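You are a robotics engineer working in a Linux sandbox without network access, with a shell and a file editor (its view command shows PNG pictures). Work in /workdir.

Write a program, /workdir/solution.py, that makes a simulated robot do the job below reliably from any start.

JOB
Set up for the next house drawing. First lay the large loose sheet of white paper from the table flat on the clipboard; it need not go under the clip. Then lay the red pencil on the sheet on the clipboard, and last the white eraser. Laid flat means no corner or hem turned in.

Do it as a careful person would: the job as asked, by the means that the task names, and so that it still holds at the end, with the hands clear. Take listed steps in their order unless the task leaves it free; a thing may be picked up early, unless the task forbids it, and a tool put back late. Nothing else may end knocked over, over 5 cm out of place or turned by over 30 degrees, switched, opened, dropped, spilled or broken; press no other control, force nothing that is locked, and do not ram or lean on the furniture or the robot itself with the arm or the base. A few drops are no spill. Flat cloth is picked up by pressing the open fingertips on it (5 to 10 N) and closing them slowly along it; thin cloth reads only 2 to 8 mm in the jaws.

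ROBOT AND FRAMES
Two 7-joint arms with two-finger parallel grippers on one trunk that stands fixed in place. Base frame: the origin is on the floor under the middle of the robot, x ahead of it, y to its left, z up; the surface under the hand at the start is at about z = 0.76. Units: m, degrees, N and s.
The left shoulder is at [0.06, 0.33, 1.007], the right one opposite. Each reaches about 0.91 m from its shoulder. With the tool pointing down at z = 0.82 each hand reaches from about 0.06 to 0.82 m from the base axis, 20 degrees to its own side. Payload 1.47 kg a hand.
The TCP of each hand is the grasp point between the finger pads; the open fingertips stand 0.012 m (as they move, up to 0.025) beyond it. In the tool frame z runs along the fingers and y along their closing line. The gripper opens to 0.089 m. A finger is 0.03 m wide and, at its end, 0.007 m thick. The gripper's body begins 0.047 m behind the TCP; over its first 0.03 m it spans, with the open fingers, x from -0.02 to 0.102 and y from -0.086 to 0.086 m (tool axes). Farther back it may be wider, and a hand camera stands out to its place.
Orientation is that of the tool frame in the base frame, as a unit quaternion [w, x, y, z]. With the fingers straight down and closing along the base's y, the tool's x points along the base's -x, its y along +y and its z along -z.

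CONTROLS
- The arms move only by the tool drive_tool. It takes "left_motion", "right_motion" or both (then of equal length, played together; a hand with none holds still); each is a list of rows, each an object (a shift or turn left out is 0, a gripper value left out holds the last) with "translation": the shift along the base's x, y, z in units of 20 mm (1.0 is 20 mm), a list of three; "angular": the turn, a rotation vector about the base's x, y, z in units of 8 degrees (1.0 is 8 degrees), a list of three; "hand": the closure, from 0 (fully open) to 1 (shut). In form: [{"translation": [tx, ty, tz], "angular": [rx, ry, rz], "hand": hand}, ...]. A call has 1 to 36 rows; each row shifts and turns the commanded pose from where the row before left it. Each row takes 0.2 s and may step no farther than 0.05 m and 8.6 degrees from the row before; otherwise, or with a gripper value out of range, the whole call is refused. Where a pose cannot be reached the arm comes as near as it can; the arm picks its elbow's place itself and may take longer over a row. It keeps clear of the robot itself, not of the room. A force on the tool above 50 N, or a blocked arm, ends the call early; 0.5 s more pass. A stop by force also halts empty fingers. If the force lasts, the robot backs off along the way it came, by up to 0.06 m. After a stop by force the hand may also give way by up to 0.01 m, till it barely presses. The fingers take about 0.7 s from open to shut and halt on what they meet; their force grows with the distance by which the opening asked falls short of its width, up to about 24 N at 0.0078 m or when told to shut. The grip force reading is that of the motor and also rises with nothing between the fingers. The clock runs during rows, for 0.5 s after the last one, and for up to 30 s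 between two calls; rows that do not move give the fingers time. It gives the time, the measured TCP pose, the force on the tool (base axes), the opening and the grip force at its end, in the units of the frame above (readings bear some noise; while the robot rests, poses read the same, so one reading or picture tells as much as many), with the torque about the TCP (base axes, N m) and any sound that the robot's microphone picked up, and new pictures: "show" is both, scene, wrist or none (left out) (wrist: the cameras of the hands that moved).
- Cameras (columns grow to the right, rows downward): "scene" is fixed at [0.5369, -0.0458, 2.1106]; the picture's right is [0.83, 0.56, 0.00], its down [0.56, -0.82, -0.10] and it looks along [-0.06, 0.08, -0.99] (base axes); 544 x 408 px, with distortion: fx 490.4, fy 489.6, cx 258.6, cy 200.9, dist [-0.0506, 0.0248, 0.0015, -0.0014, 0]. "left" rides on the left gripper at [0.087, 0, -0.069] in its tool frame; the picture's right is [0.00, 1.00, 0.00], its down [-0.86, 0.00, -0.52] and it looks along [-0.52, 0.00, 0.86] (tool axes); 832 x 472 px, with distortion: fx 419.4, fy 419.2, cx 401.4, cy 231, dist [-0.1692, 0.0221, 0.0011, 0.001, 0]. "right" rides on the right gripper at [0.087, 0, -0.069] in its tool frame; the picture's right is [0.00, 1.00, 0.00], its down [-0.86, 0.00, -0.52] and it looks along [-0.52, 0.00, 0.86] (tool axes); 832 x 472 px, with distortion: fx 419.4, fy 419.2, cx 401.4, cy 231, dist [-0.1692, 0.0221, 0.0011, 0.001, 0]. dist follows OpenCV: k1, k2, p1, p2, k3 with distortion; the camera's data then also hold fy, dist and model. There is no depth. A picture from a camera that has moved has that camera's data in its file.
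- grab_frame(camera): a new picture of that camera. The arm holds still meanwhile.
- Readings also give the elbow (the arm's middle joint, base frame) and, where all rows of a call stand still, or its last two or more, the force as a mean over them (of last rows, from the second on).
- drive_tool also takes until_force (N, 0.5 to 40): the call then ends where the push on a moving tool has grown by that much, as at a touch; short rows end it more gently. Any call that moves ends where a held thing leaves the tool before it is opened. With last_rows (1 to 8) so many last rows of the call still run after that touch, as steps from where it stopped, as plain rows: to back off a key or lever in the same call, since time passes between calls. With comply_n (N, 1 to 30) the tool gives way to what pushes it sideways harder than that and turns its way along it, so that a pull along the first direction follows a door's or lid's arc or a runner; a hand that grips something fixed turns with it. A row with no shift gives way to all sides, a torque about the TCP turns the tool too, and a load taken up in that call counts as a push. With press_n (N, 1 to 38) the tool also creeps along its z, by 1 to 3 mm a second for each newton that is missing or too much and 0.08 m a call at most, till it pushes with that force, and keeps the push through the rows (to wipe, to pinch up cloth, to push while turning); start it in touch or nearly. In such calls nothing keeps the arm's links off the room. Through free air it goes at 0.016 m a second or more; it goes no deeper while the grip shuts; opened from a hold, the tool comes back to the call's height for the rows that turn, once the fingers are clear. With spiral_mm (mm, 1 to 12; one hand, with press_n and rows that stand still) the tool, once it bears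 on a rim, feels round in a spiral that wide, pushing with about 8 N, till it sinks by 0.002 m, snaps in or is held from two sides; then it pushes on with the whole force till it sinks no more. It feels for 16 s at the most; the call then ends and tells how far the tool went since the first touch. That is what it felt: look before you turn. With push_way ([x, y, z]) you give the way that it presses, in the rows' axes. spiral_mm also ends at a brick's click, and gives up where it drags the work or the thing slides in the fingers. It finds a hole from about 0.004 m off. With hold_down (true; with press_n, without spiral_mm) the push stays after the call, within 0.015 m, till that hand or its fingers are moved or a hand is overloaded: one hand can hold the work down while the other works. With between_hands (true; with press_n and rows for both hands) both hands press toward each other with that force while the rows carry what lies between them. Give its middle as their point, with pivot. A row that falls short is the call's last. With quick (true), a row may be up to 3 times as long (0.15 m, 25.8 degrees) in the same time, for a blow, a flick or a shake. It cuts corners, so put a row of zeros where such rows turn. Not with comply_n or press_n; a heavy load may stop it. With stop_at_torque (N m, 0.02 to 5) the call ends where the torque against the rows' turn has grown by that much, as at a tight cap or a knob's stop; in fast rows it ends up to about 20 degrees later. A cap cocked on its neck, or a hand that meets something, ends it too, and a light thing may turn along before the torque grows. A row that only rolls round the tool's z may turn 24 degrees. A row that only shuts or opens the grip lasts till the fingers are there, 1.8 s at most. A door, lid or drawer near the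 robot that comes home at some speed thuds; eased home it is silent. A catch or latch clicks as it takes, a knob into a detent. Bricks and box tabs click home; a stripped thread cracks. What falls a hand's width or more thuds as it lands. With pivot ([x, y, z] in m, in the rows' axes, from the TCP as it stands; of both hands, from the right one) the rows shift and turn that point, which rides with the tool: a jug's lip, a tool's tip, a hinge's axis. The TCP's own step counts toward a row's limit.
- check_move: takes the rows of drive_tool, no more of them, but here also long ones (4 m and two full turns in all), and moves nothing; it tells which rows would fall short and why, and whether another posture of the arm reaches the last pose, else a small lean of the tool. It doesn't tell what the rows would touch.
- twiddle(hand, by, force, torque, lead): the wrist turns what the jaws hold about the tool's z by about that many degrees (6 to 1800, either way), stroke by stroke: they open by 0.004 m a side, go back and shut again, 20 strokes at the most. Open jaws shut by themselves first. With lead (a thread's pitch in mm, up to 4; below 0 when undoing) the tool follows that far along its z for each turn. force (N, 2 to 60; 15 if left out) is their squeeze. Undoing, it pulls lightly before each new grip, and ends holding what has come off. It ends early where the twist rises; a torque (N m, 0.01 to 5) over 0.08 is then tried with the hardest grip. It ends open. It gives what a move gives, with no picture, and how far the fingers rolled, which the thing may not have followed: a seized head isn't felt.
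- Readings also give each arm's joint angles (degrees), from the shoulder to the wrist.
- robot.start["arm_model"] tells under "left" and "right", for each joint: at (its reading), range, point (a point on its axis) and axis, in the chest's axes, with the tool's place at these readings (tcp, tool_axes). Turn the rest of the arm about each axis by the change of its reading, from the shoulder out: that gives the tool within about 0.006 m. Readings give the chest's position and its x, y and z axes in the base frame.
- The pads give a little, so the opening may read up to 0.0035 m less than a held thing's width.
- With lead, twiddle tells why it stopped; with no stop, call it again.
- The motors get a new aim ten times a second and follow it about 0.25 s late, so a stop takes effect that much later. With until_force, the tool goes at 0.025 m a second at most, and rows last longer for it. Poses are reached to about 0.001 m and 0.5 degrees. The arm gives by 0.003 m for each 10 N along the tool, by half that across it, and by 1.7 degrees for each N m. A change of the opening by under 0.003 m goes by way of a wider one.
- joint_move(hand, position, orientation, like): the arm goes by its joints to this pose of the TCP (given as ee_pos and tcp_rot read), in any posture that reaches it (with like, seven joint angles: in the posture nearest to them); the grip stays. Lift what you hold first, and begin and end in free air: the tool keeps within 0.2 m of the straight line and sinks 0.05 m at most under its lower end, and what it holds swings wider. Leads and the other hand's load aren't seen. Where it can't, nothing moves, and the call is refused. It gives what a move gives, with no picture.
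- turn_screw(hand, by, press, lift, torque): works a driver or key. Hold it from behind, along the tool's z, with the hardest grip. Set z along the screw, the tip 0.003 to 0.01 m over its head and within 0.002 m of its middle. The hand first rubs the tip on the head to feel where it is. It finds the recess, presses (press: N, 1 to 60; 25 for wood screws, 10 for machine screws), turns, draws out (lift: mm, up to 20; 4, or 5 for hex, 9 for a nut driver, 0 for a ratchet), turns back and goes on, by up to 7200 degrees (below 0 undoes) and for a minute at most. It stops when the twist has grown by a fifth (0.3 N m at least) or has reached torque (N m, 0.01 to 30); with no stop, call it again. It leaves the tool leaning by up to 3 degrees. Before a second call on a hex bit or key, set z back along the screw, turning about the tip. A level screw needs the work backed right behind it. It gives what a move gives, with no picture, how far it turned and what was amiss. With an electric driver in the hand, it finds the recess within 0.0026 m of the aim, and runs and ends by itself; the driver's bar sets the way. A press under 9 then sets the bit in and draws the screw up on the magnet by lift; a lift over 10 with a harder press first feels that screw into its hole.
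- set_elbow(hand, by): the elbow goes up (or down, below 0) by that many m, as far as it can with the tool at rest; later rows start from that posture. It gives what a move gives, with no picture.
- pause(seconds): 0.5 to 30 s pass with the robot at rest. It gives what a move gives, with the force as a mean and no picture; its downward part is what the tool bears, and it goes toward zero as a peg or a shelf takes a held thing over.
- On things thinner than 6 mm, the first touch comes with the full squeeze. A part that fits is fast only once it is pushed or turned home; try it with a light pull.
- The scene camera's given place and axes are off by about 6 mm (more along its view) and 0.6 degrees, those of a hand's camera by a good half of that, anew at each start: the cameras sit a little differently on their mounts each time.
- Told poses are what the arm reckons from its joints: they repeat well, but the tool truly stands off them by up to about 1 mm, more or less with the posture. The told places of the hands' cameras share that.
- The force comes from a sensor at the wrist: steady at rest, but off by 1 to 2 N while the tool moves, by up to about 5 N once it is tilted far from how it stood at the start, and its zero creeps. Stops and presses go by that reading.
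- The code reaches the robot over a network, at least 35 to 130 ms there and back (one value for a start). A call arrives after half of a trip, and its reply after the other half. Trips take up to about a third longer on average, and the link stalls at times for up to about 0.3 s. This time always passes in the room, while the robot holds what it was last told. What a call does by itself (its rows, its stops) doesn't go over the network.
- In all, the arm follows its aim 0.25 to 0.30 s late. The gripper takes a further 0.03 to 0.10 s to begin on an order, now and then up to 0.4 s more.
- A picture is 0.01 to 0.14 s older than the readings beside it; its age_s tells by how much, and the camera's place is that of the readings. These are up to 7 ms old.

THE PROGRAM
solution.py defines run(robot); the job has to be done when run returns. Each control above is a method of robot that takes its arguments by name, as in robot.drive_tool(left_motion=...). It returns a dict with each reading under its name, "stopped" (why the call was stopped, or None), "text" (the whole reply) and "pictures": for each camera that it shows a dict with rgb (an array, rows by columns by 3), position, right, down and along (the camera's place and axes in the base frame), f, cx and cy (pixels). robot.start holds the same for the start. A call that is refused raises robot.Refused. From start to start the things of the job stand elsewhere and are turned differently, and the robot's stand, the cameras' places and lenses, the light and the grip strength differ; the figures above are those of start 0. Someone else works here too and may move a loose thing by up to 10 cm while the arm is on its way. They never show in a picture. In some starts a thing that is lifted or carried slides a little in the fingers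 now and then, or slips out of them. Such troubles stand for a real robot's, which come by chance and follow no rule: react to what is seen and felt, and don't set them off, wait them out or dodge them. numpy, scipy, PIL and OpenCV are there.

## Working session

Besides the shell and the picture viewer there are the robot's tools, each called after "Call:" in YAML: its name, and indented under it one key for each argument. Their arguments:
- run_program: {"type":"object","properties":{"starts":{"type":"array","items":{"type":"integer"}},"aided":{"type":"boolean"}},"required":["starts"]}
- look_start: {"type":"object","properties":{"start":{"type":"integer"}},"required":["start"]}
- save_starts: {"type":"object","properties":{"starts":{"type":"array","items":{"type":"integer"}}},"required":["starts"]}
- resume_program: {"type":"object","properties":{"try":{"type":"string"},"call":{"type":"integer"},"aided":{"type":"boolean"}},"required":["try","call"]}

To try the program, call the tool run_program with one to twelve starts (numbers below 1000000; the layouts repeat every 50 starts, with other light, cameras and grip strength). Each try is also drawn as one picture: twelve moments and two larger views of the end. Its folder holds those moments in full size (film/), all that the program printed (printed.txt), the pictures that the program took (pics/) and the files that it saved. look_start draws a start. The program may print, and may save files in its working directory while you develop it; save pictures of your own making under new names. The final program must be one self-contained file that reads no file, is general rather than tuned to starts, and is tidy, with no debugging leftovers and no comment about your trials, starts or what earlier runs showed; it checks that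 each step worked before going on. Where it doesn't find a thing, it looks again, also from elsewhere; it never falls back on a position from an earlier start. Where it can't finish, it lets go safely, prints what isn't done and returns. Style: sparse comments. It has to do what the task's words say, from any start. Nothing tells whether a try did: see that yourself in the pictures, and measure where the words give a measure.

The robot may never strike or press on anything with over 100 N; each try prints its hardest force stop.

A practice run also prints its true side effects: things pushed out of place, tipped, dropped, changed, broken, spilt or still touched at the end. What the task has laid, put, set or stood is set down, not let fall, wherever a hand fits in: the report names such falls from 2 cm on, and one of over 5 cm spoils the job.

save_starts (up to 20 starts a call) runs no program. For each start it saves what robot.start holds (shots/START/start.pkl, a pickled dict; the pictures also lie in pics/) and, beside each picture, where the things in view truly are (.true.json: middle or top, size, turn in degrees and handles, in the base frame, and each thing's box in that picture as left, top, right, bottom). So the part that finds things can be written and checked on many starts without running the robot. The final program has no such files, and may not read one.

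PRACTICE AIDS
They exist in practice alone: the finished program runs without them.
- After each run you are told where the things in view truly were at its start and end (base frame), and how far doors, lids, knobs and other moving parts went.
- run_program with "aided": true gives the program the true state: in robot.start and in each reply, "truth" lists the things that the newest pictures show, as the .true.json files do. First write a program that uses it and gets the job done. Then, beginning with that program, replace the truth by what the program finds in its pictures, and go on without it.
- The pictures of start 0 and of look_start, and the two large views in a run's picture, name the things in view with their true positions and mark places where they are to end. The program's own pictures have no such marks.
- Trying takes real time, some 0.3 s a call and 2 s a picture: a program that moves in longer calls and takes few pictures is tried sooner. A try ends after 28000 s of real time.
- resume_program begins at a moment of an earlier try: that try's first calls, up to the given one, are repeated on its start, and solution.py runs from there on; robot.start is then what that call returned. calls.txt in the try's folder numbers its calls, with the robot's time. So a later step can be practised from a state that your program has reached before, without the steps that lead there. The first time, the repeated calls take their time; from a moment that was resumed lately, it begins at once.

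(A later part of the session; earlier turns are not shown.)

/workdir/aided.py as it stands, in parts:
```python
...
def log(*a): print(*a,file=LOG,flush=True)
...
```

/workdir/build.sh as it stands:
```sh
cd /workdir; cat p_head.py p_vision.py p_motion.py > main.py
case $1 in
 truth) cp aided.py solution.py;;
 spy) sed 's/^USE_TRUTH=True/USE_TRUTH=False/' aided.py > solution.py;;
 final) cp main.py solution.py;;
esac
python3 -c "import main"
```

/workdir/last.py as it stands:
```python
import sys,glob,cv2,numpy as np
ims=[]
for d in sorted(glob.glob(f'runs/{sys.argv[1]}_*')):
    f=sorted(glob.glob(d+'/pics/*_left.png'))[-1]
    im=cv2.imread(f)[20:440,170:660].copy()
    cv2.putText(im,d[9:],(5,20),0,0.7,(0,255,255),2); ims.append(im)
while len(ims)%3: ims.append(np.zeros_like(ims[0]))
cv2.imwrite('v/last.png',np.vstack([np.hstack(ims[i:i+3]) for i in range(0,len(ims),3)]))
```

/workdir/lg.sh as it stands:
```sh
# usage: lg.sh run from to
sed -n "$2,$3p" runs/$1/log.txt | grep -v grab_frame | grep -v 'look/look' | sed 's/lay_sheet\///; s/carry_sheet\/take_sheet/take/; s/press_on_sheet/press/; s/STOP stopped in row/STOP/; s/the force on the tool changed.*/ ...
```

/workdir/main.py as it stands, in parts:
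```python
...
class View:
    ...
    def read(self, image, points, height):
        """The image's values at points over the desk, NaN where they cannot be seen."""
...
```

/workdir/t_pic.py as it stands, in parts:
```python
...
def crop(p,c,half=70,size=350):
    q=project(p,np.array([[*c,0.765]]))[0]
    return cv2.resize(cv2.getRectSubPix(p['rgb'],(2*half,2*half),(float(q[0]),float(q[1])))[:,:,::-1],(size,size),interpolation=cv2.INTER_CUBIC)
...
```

```bash
cd /workdir && sh build.sh final && cmp solution.py v/final_3.py && echo restored && sh odd.sh 053 | cut -c1-700; echo; for d in runs/051_* runs/052_*; do echo $d check_moves=$(grep -c check_move $d/calls.txt) jm=$(grep -c joint_move $d/calls.txt); done
```

```text
restored
== runs/053_start275 
  e0.0010; e-0.0070; pencil off 0.000 yaw 41 tilt 0 w 0.008; MISS; ERR:pencil [0.544 0.277] 37.0 s0.99 err [-8. -2.] -1.0; pencil off 0.000 yaw 37 tilt 0 w 0.008; pencil off 0.000 yaw 37 tilt 0 w 0.008; down0.792; eraser off 0.000 yaw -8 tilt 0 w 0.02; down0.7949; down0.795 | min ez 1.08
== runs/053_start276 
  e-0.0010; e-0.0100; JM68; pencil off 0.000 yaw 110 tilt 0 w 0.008; MISS; pencil off 0.000 yaw 107 tilt 0 w 0.008; down0.7935; eraser off 0.000 yaw 132 tilt 0 w 0.02; down0.7922 | min ez 1.04
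== runs/053_start282 
  ERR:clipboard [ 0.482 -0.039] 268.5 s0.93 err [-8. -4.] -0.5; e-0.0050; e-0.0160; ERR:clipboard [ 0.482 -0.039] 268.5 s0.93 err [-8. -4.] -0.5; JM67; ERR:pencil [0.358 0.322] -2.3 s0.98 err [-10. -6.] -1.3; pencil off 0.000 yaw -2 tilt 0 w 0.008; ERR:pencil [0.415 0.293] -1.5 s0.99 err [-11. -5.] -1.5; ERR:pencil [0.416 0.293] -1.9 s0.99 err [-10. -5.] -1.9; pencil off 0.000 yaw -2 tilt 0 w 0.008; down0.7916; ERR:clipboard [ 0.482 -0.039] 268.5 s0.93 err [-8. -4.] -0.5; eraser off 0.000 yaw 33 tilt 0 w 0.02; SHORT@111 192.3 lay_item/pick/touch; eraser off 0.000 yaw 33 tilt 7 w 0.02; down0.7952; ERR:clipboard [ 0.482 -0.039] 268.5 s0.93 err [-8. -4.] -0.5 | min ez 1.1
== runs/053_start284 
  JM36; e0.0010; e-0.0060; pencil off 0.000 yaw 64 tilt 0 w 0.008; down0.7923; eraser off 0.000 yaw 69 tilt 0 w 0.02; down0.8063; down0.7916 | min ez 1.07
== runs/053_start286 
  JM30; e-0.0010; e-0.0080; JM60; pencil off 0.000 yaw 100 tilt 0 w 0.008; down0.7925; eraser off 0.000 yaw 50 tilt 0 w 0.02; down0.7919 | min ez 1.07
== runs/053_start287 
  e0.0010; e-0.0050; JM59; e0.0020; e-0.0040; e0.0020; e-0.0050; JM118; pencil off 0.000 yaw 51 tilt 0 w 0.008; down0.8072; down0.7945; eraser off 0.000 yaw 120 tilt 0 w 0.02; down0.8065; down0.8033; down0.7915 | min ez 1.05
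== runs/053_start294 
  JM7; e0.0030; e-0.0050; pencil off 0.000 yaw 5 tilt 0 w 0.008; down0.7925; eraser off 0.000 yaw 121 tilt 0 w 0.02; SHORT@91 172.3 lay_item/pick/touch; SHORT@92 173.1 lay_item/pick/touch; eraser off 0.000 yaw 121 tilt -7 w 0.02; down0.7938 | min ez 0.91
== runs/053_start45 
  e0.0090; e-0.0010; NUDGE; pencil off 0.013 yaw 70 tilt 0 w 0.008; MISS; pencil off 0.000 yaw 67 tilt 0 w 0.008; down0.7998; down0.7933; eraser off 0.000 yaw 60 tilt 0 w 0.02; down0.7913; JM125 | min ez 1.1
== runs/053_start46 
  JM15; ERR:sheet [ 0.42 -0.352] 86.8 s0.85 err [ -4. -12.] -0.0; SHORT@32 67.4 lay_sheet/ready_sheet/glide; e0.0120; e0.0040; e0.0110; e0.0030; NUDGE; pencil off 0.000 yaw -20 tilt 0 w 0.008; down0.7933; eraser off 0.000 yaw 45 tilt 0 w 0.02; down0.7957; down0.7919 | min ez 1.08
== runs/053_start47 
  JM7; e0.0000; e-0.0080; SHORT@63 130.1 lay_sheet/locate/look/hover; JM65; NUDGE; pencil off 0.000 yaw -1 tilt 0 w 0.008; down0.7918; eraser off 0.000 yaw 2 tilt 0 w 0.02; down0.7914 | min ez 0.98
== runs/053_start48 
  e0.0060; e-0.0020; NUDGE; JM76; pencil off 0.000 yaw 128 tilt 0 w 0.008; down0.8006; down0.7962; eraser off 0.000 yaw 65 tilt 0 w 0.02; down0.8039; down0.7916 | min ez 1.11
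== runs/053_start49 
  e-0.0040; e-0.0140; JM66; pencil off 0.000 yaw 105 tilt 0 w 0.008; down0.7927; eraser off 0.000 yaw 147 tilt 0 w 0.02; SHORT@99 181.6 lay_item/pick/touch; eraser off 0.000 yaw 57 tilt 0 w 0.042; SHORT@110 198.8 lay_item/pick/touch; eraser off 0.000 yaw -33 tilt 0 w 0.02; down0.7919 | min ez 1.09

runs/051_start256 check_moves=2 jm=0
runs/051_start271 check_moves=2 jm=2
runs/051_start272 check_moves=3 jm=2
runs/051_start275 check_moves=2 jm=0
runs/051_start276 check_moves=3 jm=1
runs/051_start277 check_moves=5 jm=0
runs/051_start278 check_moves=2 jm=2
runs/051_start280 check_moves=4 jm=0
runs/051_start282 check_moves=4 jm=1
runs/051_start283 check_moves=3 jm=1
runs/051_start284 check_moves=3 jm=2
runs/051_start286 check_moves=3 jm=2
runs/052_start285 check_moves=2 jm=1
runs/052_start287 check_moves=3 jm=0
runs/052_start288 check_moves=3 jm=1
runs/052_start291 check_moves=3 jm=0
runs/052_start294 check_moves=3 jm=2
runs/052_start45 check_moves=2 jm=1
runs/052_start46 check_moves=2 jm=1
runs/052_start47 check_moves=4 jm=2
runs/052_start48 check_moves=2 jm=1
runs/052_start49 check_moves=4 jm=1
```

```bash
cd /workdir && sh lg.sh 053_start287 20 200 190 | head -120
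```

```text
17 34.4 ready_sheet/press/reach r p[0.4276, -0.2398, 0.8297] F[-0.2, 0.3, 0.1] g0.0889 ez1.26 j7 -132.6 J[97, -32, -84, 143]   
18 37.2 ready_sheet/press/touch r p[0.4276, -0.2395, 0.7899] F[0.0, -0.1, 0.2] g0.0889 ez1.25 j7 -130.1 J[107, -30, -97, 144]   
19 39.2 ready_sheet/press/touch r p[0.4278, -0.2395, 0.7735] F[0.1, 0.3, 1.1] g0.0889 ez1.25 j7 -128.1 J[112, -31, -103, 144] STOP 7 (right: force
20 40.3 ready_sheet/press r p[0.428, -0.2395, 0.7734] F[-1.4, -0.4, 6.5] g0.0892 ez1.25 j7 -128.1 J[112, -31, -103, 144]   
21 41.8 ready_sheet/glide r p[0.4277, -0.2691, 0.7735] F[0.3, 0.8, 2.8] g0.0892 ez1.25 j7 -132.1 J[106, -31, -101, 145]   
      >> sheet [0.43, -0.269, 0.76]  0.76 1.0
22 42.8 ready_sheet/watch/hover l p[0.409, 0.0292, 1.1082] F[-0.4, 0.5, 0.1] g0.0889 ez1.29 j7 -147.2 J[57, 11, -25, 80]   
   ?  sheet_is_at True
24 44.2 ready_sheet/glide r p[0.428, -0.2693, 0.7735] F[-0.9, 0.5, 4.1] g0.0892 ez1.25 j7 -132.2 J[106, -31, -102, 145]   
25 45.9 ready_sheet/rise r p[0.4274, -0.2707, 0.9089] F[0.0, 0.0, 0.1] g0.0889 ez1.25 j7 -139.0 J[81, -38, -65, 140]   
26 47.2 locate/look/hover l p[0.4635, 0.0887, 1.1086] F[0.0, 1.1, 0.1] g0.0889 ez1.28 j7 -156.9 J[49, 15, -28, 75]   
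   ?  clipboard [0.487 0.088] 269.5 s0.93 err [-1.  3.] -0.5
28 50.6 locate/look/hover r p[0.4099, -0.2692, 1.1085] F[0.6, -0.2, 0.3] g0.0889 ez1.27 j7 -148.4 J[92, -29, -63, 100]   
   ?  sheet [ 0.428 -0.269] 89.2 s0.99 err [-3.  0.] -0.3
30 52.7 take/watch/hover l p[0.4103, 0.0796, 1.1084] F[-0.2, 0.0, 0.0] g0.0889 ez1.29 j7 -150.3 J[54, 4, -25, 87]   
31 60.6 take/press/reach r p[0.4277, -0.2222, 0.9134] F[0.0, 0.2, -0.1] g0.0889 ez1.30 j7 105.6 J[40, -13, -22, 138]   
32 61.4 take/press/reach r p[0.4278, -0.2211, 0.9075] F[-0.1, 0.0, 0.1] g0.0889 ez1.30 j7 112.6 J[38, -12, -21, 139]   
33 62.3 take/press/reach r p[0.4289, -0.2209, 0.9106] F[0.0, -0.2, 0.2] g0.0889 ez1.30 j7 112.1 J[38, -13, -21, 139]   
34 63.5 take/press/reach r p[0.4287, -0.2213, 0.8305] F[0.0, -0.1, 0.3] g0.0889 ez1.30 j7 108.6 J[38, -2, -22, 145]   
35 66.4 take/press/touch r p[0.4287, -0.2213, 0.7904] F[0.1, 0.1, 0.1] g0.0889 ez1.30 j7 105.1 J[38, 4, -21, 146]   
36 68.5 take/press/touch r p[0.4293, -0.221, 0.7728] F[0.0, 0.2, 0.9] g0.0889 ez1.29 j7 103.0 J[38, 7, -20, 146] STOP 7 (right: force
37 69.5 take/press r p[0.4291, -0.2211, 0.7727] F[0.2, 0.0, 5.4] g0.0889 ez1.29 j7 102.9 J[38, 7, -20, 146]   
   ?  sheet_is_at True
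   ?  edge_offset 0.0010 slope 2.21
40 71.3 take/bow_sheet r p[0.4307, -0.2205, 0.7756] F[-0.2, -0.3, 6.6] g0.0812 ez1.29 j7 103.6 J[38, 7, -21, 146]   
   ?  edge_offset -0.0050 slope 2.21
42 75.4 take l p[0.43, -0.0865, 0.9187] F[-0.5, -0.1, -0.3] g0.0451 ez1.20 j7 -142.1 J[141, -47, -99, 133]   
43 77.2 take/reach l p[0.4312, -0.0993, 0.8059] F[-0.6, 0.0, 0.5] g0.0451 ez1.15 j7 -146.4 J[157, -55, -118, 131]   
44 78.5 take/reach l p[0.4305, -0.1112, 0.8012] F[0.1, 0.5, 0.6] g0.0451 ez1.14 j7 -146.1 J[159, -57, -120, 129]   
45 80.0 take/reach l p[0.4304, -0.127, 0.8005] F[0.3, 0.7, 0.5] g0.0451 ez1.14 j7 -144.8 J[163, -56, -121, 127]   
46 81.9 take r p[0.4289, -0.2209, 0.7738] F[0.1, -0.1, 1.0] g0.0868 ez1.29 j7 103.5 J[38, 7, -20, 146]   
47 83.0 take l p[0.4289, -0.1334, 0.8022] F[-0.4, 0.6, 0.6] g0.0451 ez1.15 j7 -144.6 J[164, -56, -121, 126]   
48 85.4 take l p[0.4296, -0.1175, 0.7916] F[-0.3, 0.0, 0.5] g0.0 ez1.14 j7 -145.5 J[162, -57, -121, 128]   
49 87.0 take r p[0.4275, -0.2512, 0.958] F[0.4, 0.0, 0.4] g0.0864 ez1.30 j7 109.1 J[33, -18, -20, 136]   
50 88.5 carry_sheet l p[0.4301, -0.1242, 0.7993] F[-0.2, 0.2, 0.6] g0.0199 ez1.14 j7 -144.6 J[162, -57, -121, 127]   
51 89.9 carry_sheet l p[0.4302, -0.0941, 0.8034] F[0.2, 0.3, 0.7] g0.0199 ez1.15 j7 -145.5 J[156, -56, -119, 131]   
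52 91.5 carry_sheet/rise l p[0.4302, -0.0941, 0.9201] F[0.2, 0.4, 0.7] g0.0199 ez1.20 j7 -137.2 J[143, -47, -100, 132]   
53 93.7 locate/look/hover l p[0.4628, 0.0877, 1.1088] F[-0.6, 1.2, -0.2] g0.0889 ez1.25 j7 -131.3 J[153, -31, -101, 75]   
   ?  clipboard [0.487 0.089] 269.5 s0.93 err [-1.  4.] -0.5
55 103.0 locate/look/hover r p[0.4104, -0.2696, 1.1019] F[0.9, -0.7, 0.5] g0.0864 ez1.28 j7 -141.6 J[91, -28, -63, 101]   
56 103.8 locate/look/hover r p[0.4094, -0.2695, 1.1055] F[0.7, -0.5, 0.2] g0.0864 ez1.27 j7 -147.6 J[93, -29, -64, 100]   
   ?  sheet [ 0.426 -0.269] 88.7 s0.98 err [-3. -0.] -0.1
58 105.8 take/watch/hover l p[0.4096, 0.0795, 1.1078] F[-0.1, 0.4, 0.0] g0.0889 ez1.28 j7 -131.2 J[140, -23, -92, 86]   
59 take/take_posture joint_move {'hand': 'left', 'position': [0.4096, 0.0795, 1.1078], 'like': [-20, 30, 80, 80, -15, 105, -120], 'orientation': [-0.15303290561244035, 0.0010002150693623553,
60 118.0 take/press/reach r p[0.427, -0.2227, 0.915] F[0.4, -0.8, 0.5] g0.0864 ez1.30 j7 105.2 J[39, -13, -22, 139]   
61 118.9 take/press/reach r p[0.4273, -0.2216, 0.9093] F[-0.2, -0.3, 0.4] g0.0864 ez1.30 j7 112.7 J[38, -13, -21, 140]   
62 119.9 take/press/reach r p[0.4281, -0.2213, 0.8306] F[0.1, -0.1, 0.3] g0.0864 ez1.30 j7 108.9 J[38, -2, -21, 145]   
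63 122.8 take/press/touch r p[0.4275, -0.2214, 0.7909] F[-0.2, -0.3, -0.1] g0.0864 ez1.30 j7 105.6 J[37, 3, -21, 146]   
64 124.8 take/press/touch r p[0.4282, -0.2211, 0.7739] F[0.0, -0.3, 1.0] g0.0868 ez1.29 j7 103.7 J[37, 7, -20, 146] STOP 7 (right: force
65 125.9 take/press r p[0.4282, -0.2211, 0.7737] F[0.2, -0.4, 4.2] g0.0868 ez1.29 j7 103.6 J[37, 7, -20, 146]   
   ?  sheet_is_at True
   ?  edge_offset 0.0020 slope 2.22
68 127.8 take/bow_sheet r p[0.4297, -0.2198, 0.7764] F[1.1, -0.5, 5.6] g0.0791 ez1.29 j7 104.5 J[37, 6, -20, 146]   
   ?  edge_offset -0.0040 slope 2.22
70 130.4 take l p[0.4302, -0.0856, 0.918] F[0.0, 1.3, 0.0] g0.0455 ez1.21 j7 -153.6 J[-37, 43, 81, 133]   
71 132.3 take/reach l p[0.4301, -0.1008, 0.8056] F[-0.1, 0.8, 0.3] g0.0451 ez1.15 j7 -155.4 J[-22, 55, 62, 131]   
      >> sheet [0.426, -0.268, 0.76]  0.76 1.0
72 133.5 take/reach l p[0.4301, -0.112, 0.802] F[-0.3, 1.0, 0.4] g0.0455 ez1.15 j7 -154.8 J[-19, 56, 61, 129]   
73 135.0 take/reach l p[0.4295, -0.126, 0.8003] F[0.1, 1.0, 0.4] g0.0455 ez1.15 j7 -153.6 J[-16, 56, 60, 127]   
74 136.6 take r p[0.4285, -0.2203, 0.7737] F[-0.6, -0.4, 4.7] g0.0871 ez1.29 j7 104.1 J[37, 7, -20, 146]   
75 137.7 take l p[0.4302, -0.1334, 0.8018] F[-0.3, 0.7, 0.2] g0.0455 ez1.15 j7 -153.4 J[-15, 56, 59, 126]   
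76 139.9 take l p[0.4281, -0.1186, 0.7912] F[-0.8, 0.9, 0.7] g0.0 ez1.14 j7 -154.5 J[-17, 57, 59, 128]   
77 141.7 take r p[0.4255, -0.2517, 0.9582] F[0.2, 0.0, 0.0] g0.0868 ez1.30 j7 109.7 J[33, -19, -19, 136]   
78 143.2 carry_sheet l p[0.4288, -0.1247, 0.7991] F[-0.5, 0.5, 0.1] g0.0199 ez1.15 j7 -153.5 J[-17, 56, 60, 128]   
79 144.7 carry_sheet l p[0.4286, -0.0948, 0.8037] F[-0.3, 1.5, 0.5] g0.0199 ez1.15 j7 -154.2 J[-23, 56, 62, 132]   
80 146.3 carry_sheet/rise l p[0.4292, -0.0942, 0.92] F[-0.5, 0.3, 0.7] g0.0199 ez1.21 j7 -147.3 J[-36, 45, 80, 132]   
81 148.4 locate/look/hover l p[0.4631, 0.0883, 1.1088] F[0.0, 0.6, -0.1] g0.0889 ez1.26 j7 -133.2 J[-25, 28, 74, 75]   
   ?  clipboard [0.487 0.089] 269.6 s0.93 err [-1.  4.] -0.4
83 157.8 locate/look/hover r p[0.4075, -0.269, 1.102] F[0.0, -0.3, -0.4] g0.0868 ez1.27 j7 -141.2 J[90, -29, -62, 102]   
84 158.7 locate/look/hover r p[0.4074, -0.2699, 1.1064] F[0.9, 0.0, -0.7] g0.0868 ez1.27 j7 -147.2 J[92, -30, -63, 101]   
   ?  sheet [ 0.423 -0.268] 89.1 s0.99 err [-2.  0.] -0.1
86 160.5 take/watch/hover l p[0.4064, 0.0807, 1.1067] F[0.6, 0.5, -0.2] g0.0889 ez1.28 j7 -135.1 J[-40, 18, 84, 88]   
87 168.5 take/press/reach r p[0.4211, -0.2199, 0.9154] F[0.1, 0.2, 0.5] g0.0868 ez1.30 j7 105.6 J[38, -14, -21, 140]   
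88 169.3 take/press/reach r p[0.4225, -0.2181, 0.9107] F[0.1, 0.1, 0.2] g0.0868 ez1.30 j7 112.7 J[37, -14, -20, 140]   
89 170.6 take/press/reach r p[0.4229, -0.2197, 0.8291] F[0.2, 0.2, 0.2] g0.0868 ez1.30 j7 110.0 J[37, -3, -20, 146]   
90 173.5 take/press/touch r p[0.4228, -0.2198, 0.7898] F[0.1, 0.1, 0.5] g0.0868 ez1.30 j7 106.9 J[37, 3, -20, 147]   
91 175.4 take/press/touch r p[0.4241, -0.2197, 0.774] F[0.5, 0.3, 1.5] g0.0868 ez1.29 j7 105.0 J[37, 6, -19, 147] STOP 7 (right: force
92 176.5 take/press r p[0.4236, -0.219, 0.7736] F[0.5, 0.0, 3.0] g0.0871 ez1.29 j7 105.0 J[37, 6, -19, 147]   
   ?  sheet_is_at True
   ?  edge_offset 0.0020 slope 2.21
95 178.0 take/bow_sheet r p[0.4241, -0.2183, 0.7762] F[-0.5, 0.2, 6.0] g0.0801 ez1.29 j7 104.8 J[37, 5, -19, 147]   
      >> sheet [0.424, -0.267, 0.764]  0.777 1.0
   ?  edge_offset -0.0050 slope 2.21
97 180.5 take l p[0.4256, -0.0847, 0.9199] F[-0.7, 0.9, -0.1] g0.0451 ez1.22 j7 -156.3 J[-38, 42, 82, 134]   
98 182.4 take/reach l p[0.4252, -0.0992, 0.8053] F[-0.8, 1.1, 0.5] g0.0451 ez1.15 j7 -157.2 J[-22, 55, 62, 132]   
99 183.5 take/reach l p[0.4251, -0.1095, 0.801] F[-0.8, 1.1, 0.6] g0.0451 ez1.15 j7 -156.6 J[-20, 55, 61, 131]   
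100 184.9 take/reach l p[0.4263, -0.1247, 0.8006] F[-0.3, 0.9, 0.3] g0.0451 ez1.15 j7 -155.3 J[-16, 55, 60, 128]   
101 186.4 take r p[0.4236, -0.2195, 0.7736] F[-0.1, 0.8, 2.2] g0.0871 ez1.29 j7 104.3 J[36, 6, -19, 147]   
102 187.5 take l p[0.4237, -0.1316, 0.8025] F[-0.5, 1.0, 0.6] g0.0451 ez1.15 j7 -155.0 J[-15, 55, 60, 128]   
103 189.7 take l p[0.4249, -0.1173, 0.7916] F[-0.5, -1.7, -0.1] g0.0018 ez1.14 j7 -156.2 J[-17, 57, 59, 129]   
104 191.4 take r p[0.4231, -0.249, 0.9584] F[0.1, 0.6, 0.5] g0.0868 ez1.30 j7 109.2 J[32, -19, -18, 137]   
105 199.3 carry_sheet/park_right r p[0.3793, -0.3178, 1.0558] F[0.1, 0.3, 0.5] g0.0868 ez1.18 j7 -125.9 J[82, -62, -46, 127]   
106 200.2 carry_sheet/park_right r p[0.3786, -0.3199, 1.0582] F[0.2, 0.0, 0.3] g0.0868 ez1.17 j7 -132.5 J[84, -63, -46, 126]   
107 201.6 carry_sheet l p[0.4251, -0.1158, 0.8271] F[-0.5, 0.6, 0.1] g0.0018 ez1.17 j7 -153.0 J[-21, 52, 64, 130]   
      >> sheet [0.424, -0.254, 0.771]  0.822 0.96
108 205.5 carry_sheet l p[0.4811, 0.1788, 0.8275] F[-0.6, 1.4, 0.1] g0.0018 ez1.09 j7 -161.2 J[-79, 71, 77, 136]   
      >> sheet [0.482, 0.04, 0.773]  0.822 0.97
109 207.1 carry_sheet l p[0.4884, 0.2183, 0.7953] F[-0.1, 1.1, 0.2] g0.0018 ez1.06 j7 -164.4 J[-82, 76, 73, 133]   
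      >> sheet [0.489, 0.07, 0.766]  0.79 1.0
110 208.6 carry_sheet l p[0.488, 0.2124, 0.8023] F[-1.5, 0.6, -0.2] g0.0199 ez1.06 j7 -163.3 J[-82, 76, 74, 133]   
111 210.0 carry_sheet l p[0.4892, 0.2425, 0.8061] F[-0.5, 0.5, 0.3] g0.0199 ez1.05 j7 -163.6 J[-86, 79, 76, 131]   
112 211.5 carry_sheet/rise l p[0.4888, 0.2426, 0.9206] F[-0.5, 0.8, -0.3] g0.0199 ez1.08 j7 -157.4 J[-90, 75, 93, 131]   
113 213.9 locate/look/hover l p[0.463, 0.0879, 1.1088] F[-0.3, 0.4, 0.0] g0.0889 ez1.24 j7 -128.0 J[-27, 35, 83, 74]   
   ?  clipboard [0.487 0.089] 269.6 s0.93 err [-1.  4.] -0.4
   ?  sheet [0.488 0.072] 90.0 s0.98 err [-1.  4.] 0.2
116 218.8 lies_on_sheet/locate/look/hover l p[0.278, 0.2803, 1.1045] F[-0.6, 1.1, -0.4] g0.0889 ez1.20 j7 -124.5 J[-93, 56, 137, 119]   
117 220.1 lies_on_sheet/locate/look/hover l p[0.3012, 0.1802, 1.1205] F[-0.6, 0.6, -0.2] g0.0889 ez1.25 j7 -121.8 J[-81, 41, 132, 110]   
118 lies_on_sheet/locate/look/hover/take_posture joint_move {'hand': 'left', 'position': [0.3, 0.18, 1.12], 'like': [50, -20, -20, 120, -8, 80, -150], 'orientation': [0.0, 0.0, 1.0, 0.0]}
119 225.1 lies_on_sheet/locate/look/hover l p[0.2787, 0.2804, 1.1067] F[-0.5, 0.1, -0.6] g0.0889 ez1.27 j7 -152.9 J[46, -36, -25, 120]   
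   ?  pencil [0.283 0.442] 51.3 s1.00 err [-4.  2.] 1.3
121 aim/spy_cg/choose_grasp/can_reach every row is in reach
   ?  grasp pencil off 0.000 yaw 51 tilt 0 w 0.008
122 228.1 aim/reach l p[0.2826, 0.4415, 0.8996] F[-0.3, 0.9, -0.4] g0.0889 ez1.22 j7 -126.9 J[14, -53, -39, 161]   
   ?  pencil [0.282 0.439] 51.0 s1.00 err [-5. -1.] 1.0
124 229.7 pick l p[0.2816, 0.4391, 0.881] F[-0.7, 1.1, -0.6] g0.0336 ez1.22 j7 -126.2 J[13, -52, -40, 164]   
125 230.5 pick/reach l p[0.282, 0.4385, 0.8455] F[-0.3, 0.8, 0.2] g0.0336 ez1.24 j7 -126.2 J[13, -46, -45, 167]   
126 233.6 pick/touch l p[0.2808, 0.4386, 0.8004] F[-0.5, 0.8, 0.0] g0.0336 ez1.26 j7 -125.4 J[15, -35, -53, 170]   
127 235.5 pick/touch l p[0.2812, 0.4387, 0.7847] F[-1.2, 0.9, 0.8] g0.0339 ez1.27 j7 -125.1 J[17, -30, -56, 170] STOP 6 (left: force
128 236.3 pick l p[0.2812, 0.4386, 0.7859] F[-0.4, 0.8, -0.3] g0.0336 ez1.27 j7 -125.2 J[17, -31, -55, 170]   
129 237.8 pick l p[0.2821, 0.4393, 0.7857] F[-0.5, 0.9, -0.2] g0.008 ez1.27 j7 -125.3 J[17, -30, -56, 170]   
```

```bash
cd /workdir && python3 last.py 053 && echo ok
```

```text
ok
```

View /workdir/v/last.png

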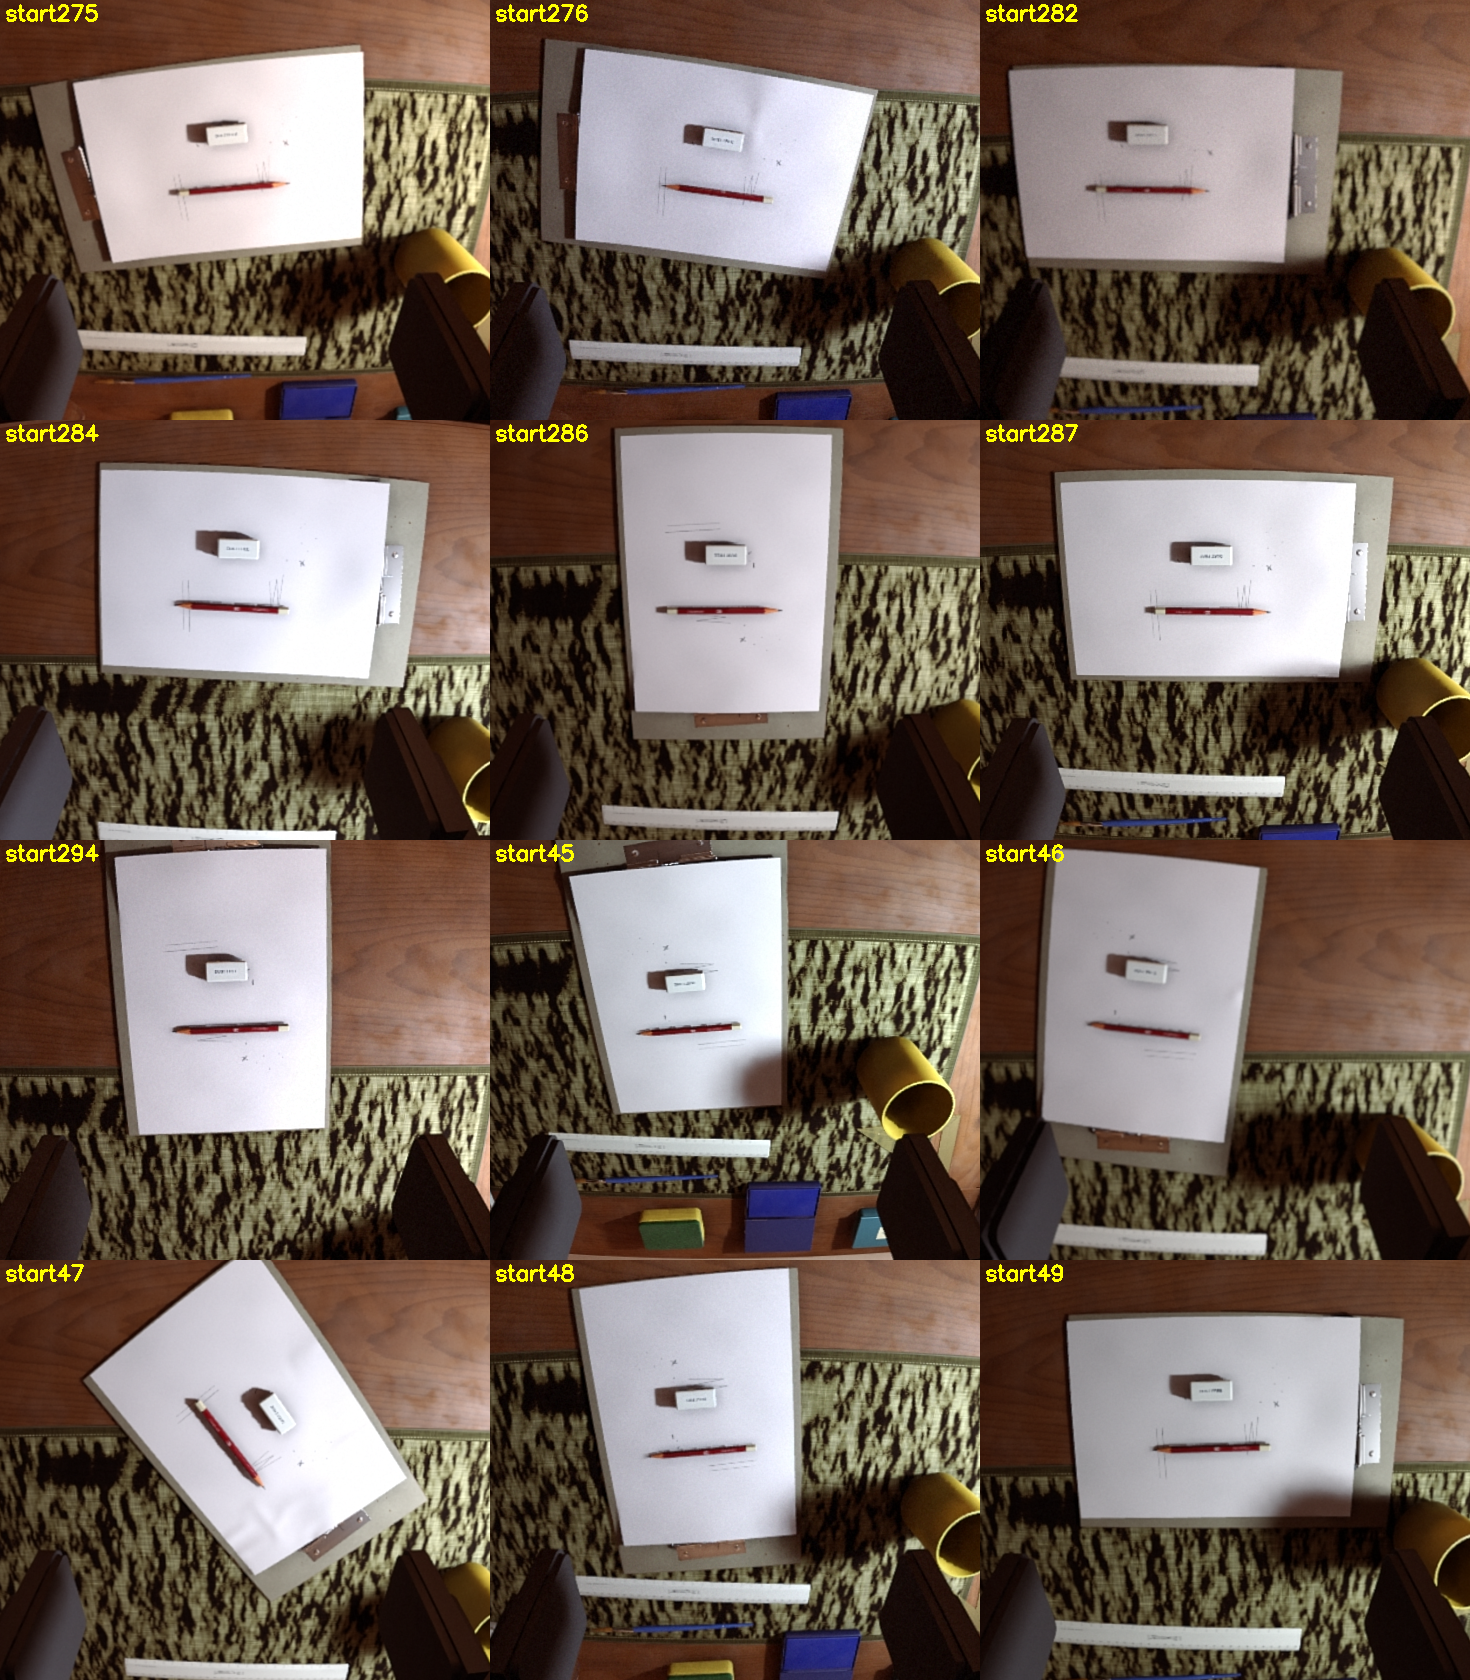

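```bash
cd /workdir && ls runs/053_start287/pics | grep png | tr '\n' ' '; cat t_p.py
```

```text
000_left.png 000_right.png 000_scene.png 002_right.png 004_right.png 007_left.png 009_left.png 011_left.png 014_left.png 016_right.png 028_left.png 032_left.png 035_right.png 046_left.png 047_left.png 049_left.png 066_left.png 070_right.png 082_left.png 083_left.png 085_left.png 101_left.png 105_right.png 114_left.png 115_left.png 118_left.png 139_left.png 140_left.png 146_left.png 149_left.png 166_left.png 167_left.png 168_left.png 169_left.png 171_left.png 175_left.png 192_left.png 193_left.png 195_left.png 196_left.png 198_left.png import sys,numpy as np, cv2, main as M, aided as A, t_arch
r=sys.argv[1]; P=t_arch.pics('runs/'+r); ims=[]
for n in map(int,sys.argv[2:]):
    ims.append(P[n]['rgb'][...,::-1])
while len(ims)%2: ims.append(ims[0]*0)
cv2.imwrite('v/cb.png',np.vstack([np.hstack(ims[i:i+2]) for i in range(0,len(ims),2)]))
```

```bash
cd /workdir && python3 - <<'E'
from PIL import Image, ImageDraw
fs=['047_left','049_left','083_left','085_left','115_left','118_left']
im=Image.new('RGB',(1600,1500))
for i,f in enumerate(fs):
    a=Image.open(f'runs/053_start287/pics/{f}.png').convert('RGB').crop((0,60,400,310)).resize((800,500),Image.LANCZOS)
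    ImageDraw.Draw(a).text((4,4),f,fill=(255,255,0))
    im.paste(a,((i%2)*800,(i//2)*500))
im.save('v/s287.png')
E
ls runs/053_start287/film
```

```text
00_0s.png
01_31s.png
02_51s.png
03_75s.png
04_94s.png
05_118s.png
06_132s.png
07_158s.png
08_187s.png
09_224s.png
10_266s.png
11_305s.png
```

View /workdir/v/s287.png

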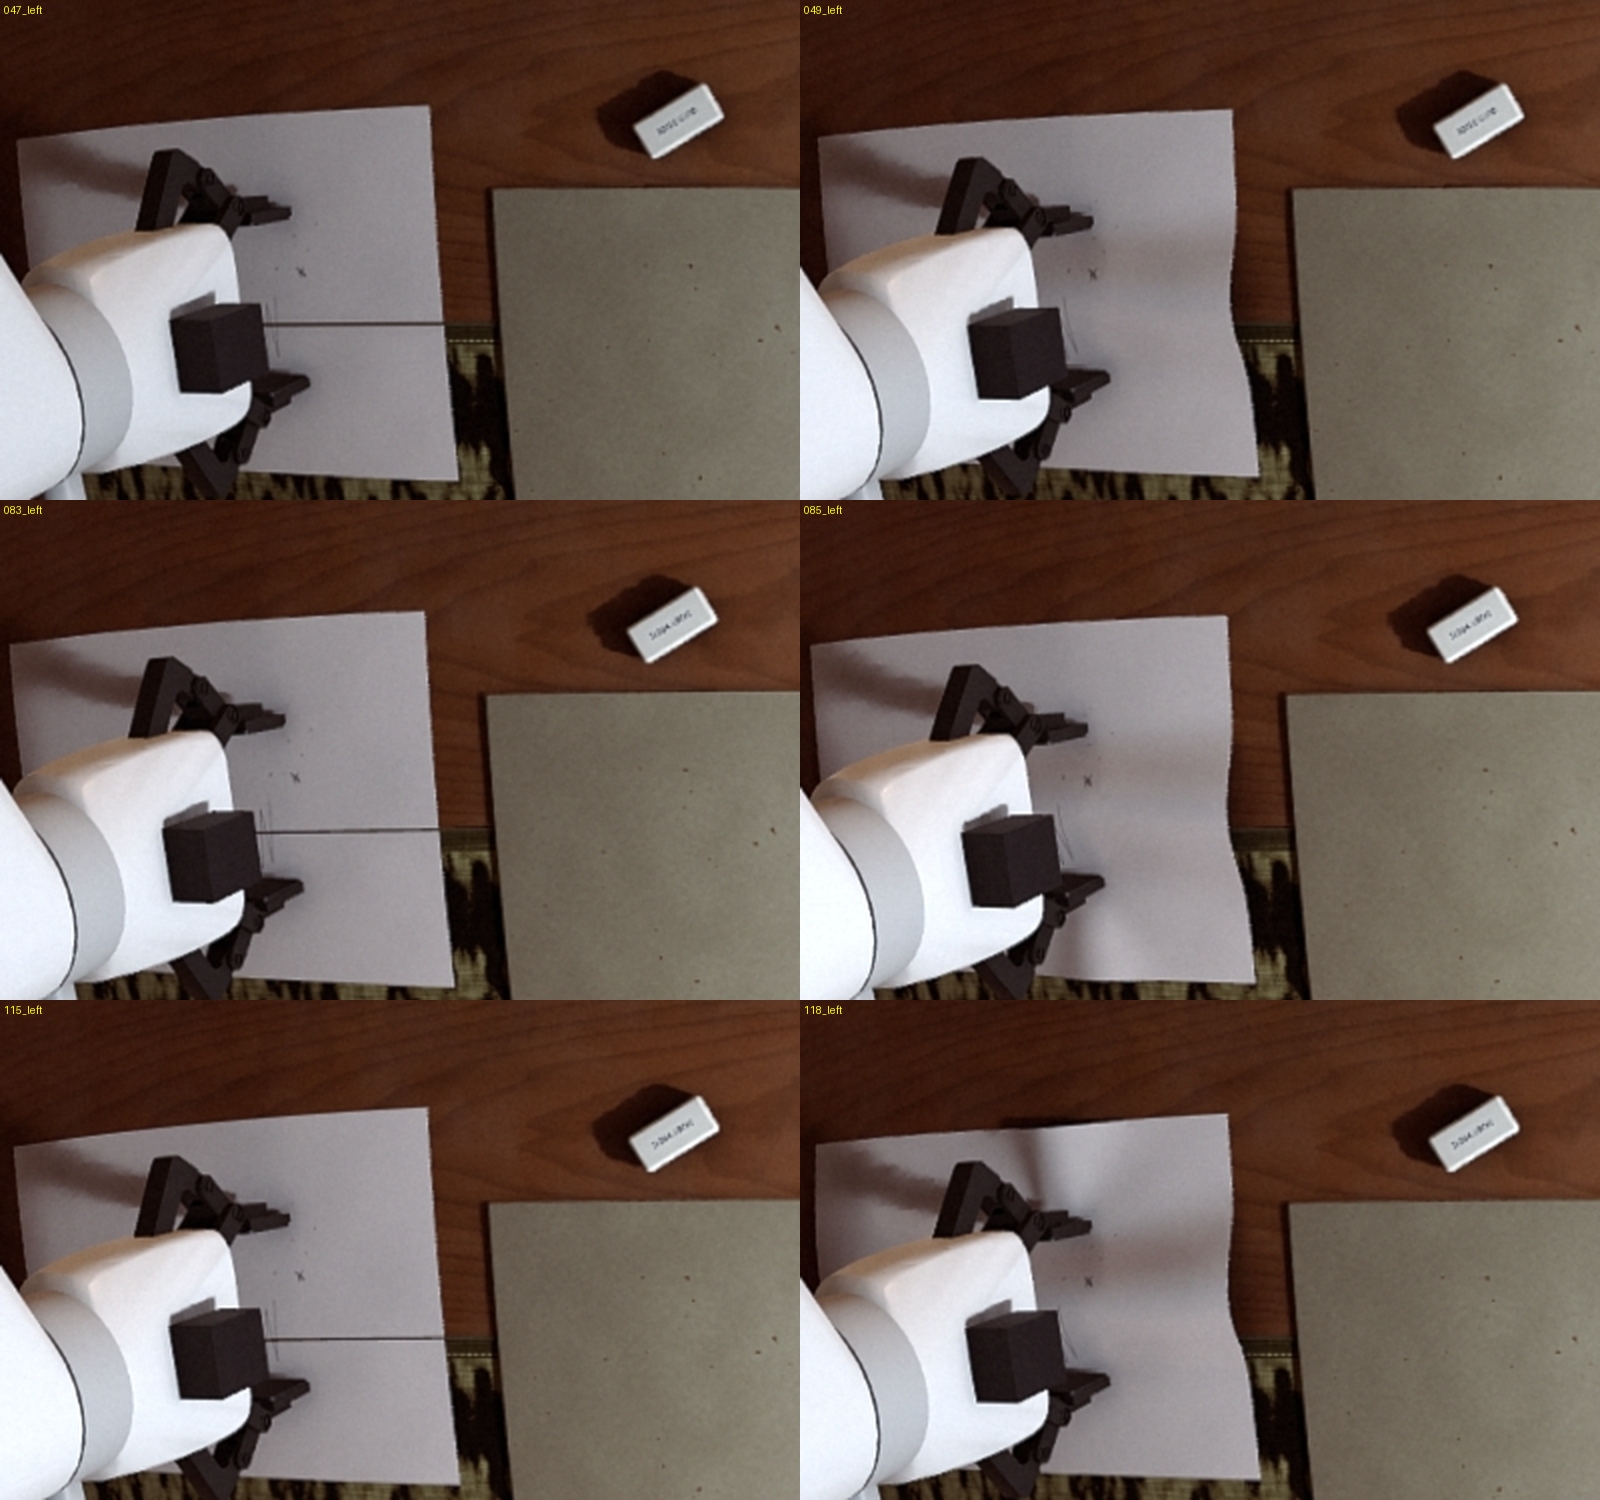

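```bash
cd /workdir && python3 - <<'E'
import glob,re
rows=[]
for d in sorted(glob.glob('runs/0[45]*_start*')):
    try: L=open(d+'/log.txt').read().split('\n')
    except: continue
    if int(d[5:8])<44: continue
    es=[];i=0
    for i,l in enumerate(L):
        m=re.search(r'edge_offset (\S+) slope (\S+)',l)
        if m: es.append((float(m.group(1)),float(m.group(2)))); continue
        if es and re.search(r'take_sheet l ',l):
            g=float(re.search(r' g([0-9.]+) ',l).group(1))
            if g<0.01:
                rows.append((round((es[0][0]-es[-1][0])*es[0][1]*1000,1),len(es)-1,g,d[5:])); es=[]
rows.sort()
print(len(rows))
for r in rows:
    if r[0]<17.5 or r[2]<0.0005: print(r)
E
grep -n "trust\|ARCH_" p_motion.py; grep -n "bow_sheet\|take_sheet\|carry_sheet" aided.py
```

```text
53
(12.7, 1, 0.0015, '050_start251')
(12.9, 1, 0.0015, '047_start152')
(13.1, 1, 0.0015, '050_start268')
(13.2, 1, 0.0017, '047_start162')
(13.3, 1, 0.0, '053_start287')
(13.3, 1, 0.0, '053_start287')
(13.3, 1, 0.0014, '047_start173')
(13.4, 3, 0.0015, '047_start157')
(13.5, 1, 0.0017, '045_start24')
(14.1, 2, 0.0015, '049_start152')
(14.4, 2, 0.0015, '050_start270')
(14.6, 1, 0.0017, '053_start48')
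(14.7, 1, 0.0, '053_start46')
(14.7, 7, 0.0015, '047_start159')
(14.8, 1, 0.0017, '047_start165')
(14.9, 1, 0.0017, '049_start205')
(15.0, 1, 0.0016, '050_start260')
(15.0, 1, 0.0017, '053_start46')
(15.1, 1, 0.0015, '050_start267')
(15.2, 1, 0.0016, '045_start39')
(15.3, 1, 0.0016, '053_start286')
(15.5, 1, 0.0016, '047_start191')
(15.5, 1, 0.0018, '053_start287')
(15.6, 2, 0.0016, '050_start266')
(15.9, 1, 0.0015, '053_start284')
(16.0, 1, 0.0015, '045_start40')
(16.2, 1, 0.0017, '050_start264')
(16.4, 1, 0.0015, '049_start231')
(16.4, 1, 0.0016, '047_start181')
(16.7, 1, 0.0017, '045_start41')
(16.8, 1, 0.0015, '049_start209')
(16.8, 1, 0.0016, '053_start275')
(16.9, 1, 0.0015, '045_start43')
(16.9, 1, 0.0015, '053_start47')
(17.0, 1, 0.0017, '053_start45')
(17.1, 1, 0.0018, '050_start258')
(17.2, 1, 0.0015, '049_start159')
(17.4, 1, 0.0016, '053_start294')
153:ARCH_FROM_EDGE, ARCH_HEIGHT = 0.10, 0.012
154:ARCH_SLACKS = (0.008, 0.0115, 0.015)  # the more slack, the likelier a dent
349:    def ready_sheet(self, sheet, goal, trust):
366:            slid = self.sheet_is_at(sheet) or trust
422:        for slack in ARCH_SLACKS:
424:            if slope * (flat - self.left.view().edge_offset(edge)) > ARCH_HEIGHT:
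428:    def take_sheet(self, sheet, edge, hold, trust):
431:        middle = edge.world([-ARCH_FROM_EDGE, 0])
436:        if not (right.press(middle, camera_away) and (self.sheet_is_at(sheet) or trust)):
447:        right.move(at_height(edge.world([-ARCH_FROM_EDGE - 0.03, 0]), 0.2))
450:    def carry_sheet(self, sheet, goal, trust):
459:                               edge_of(sheet, quarter, hold), trust)
543:    def aim(self, name, trust):
551:                return grasp if trust and not attempt else None
```

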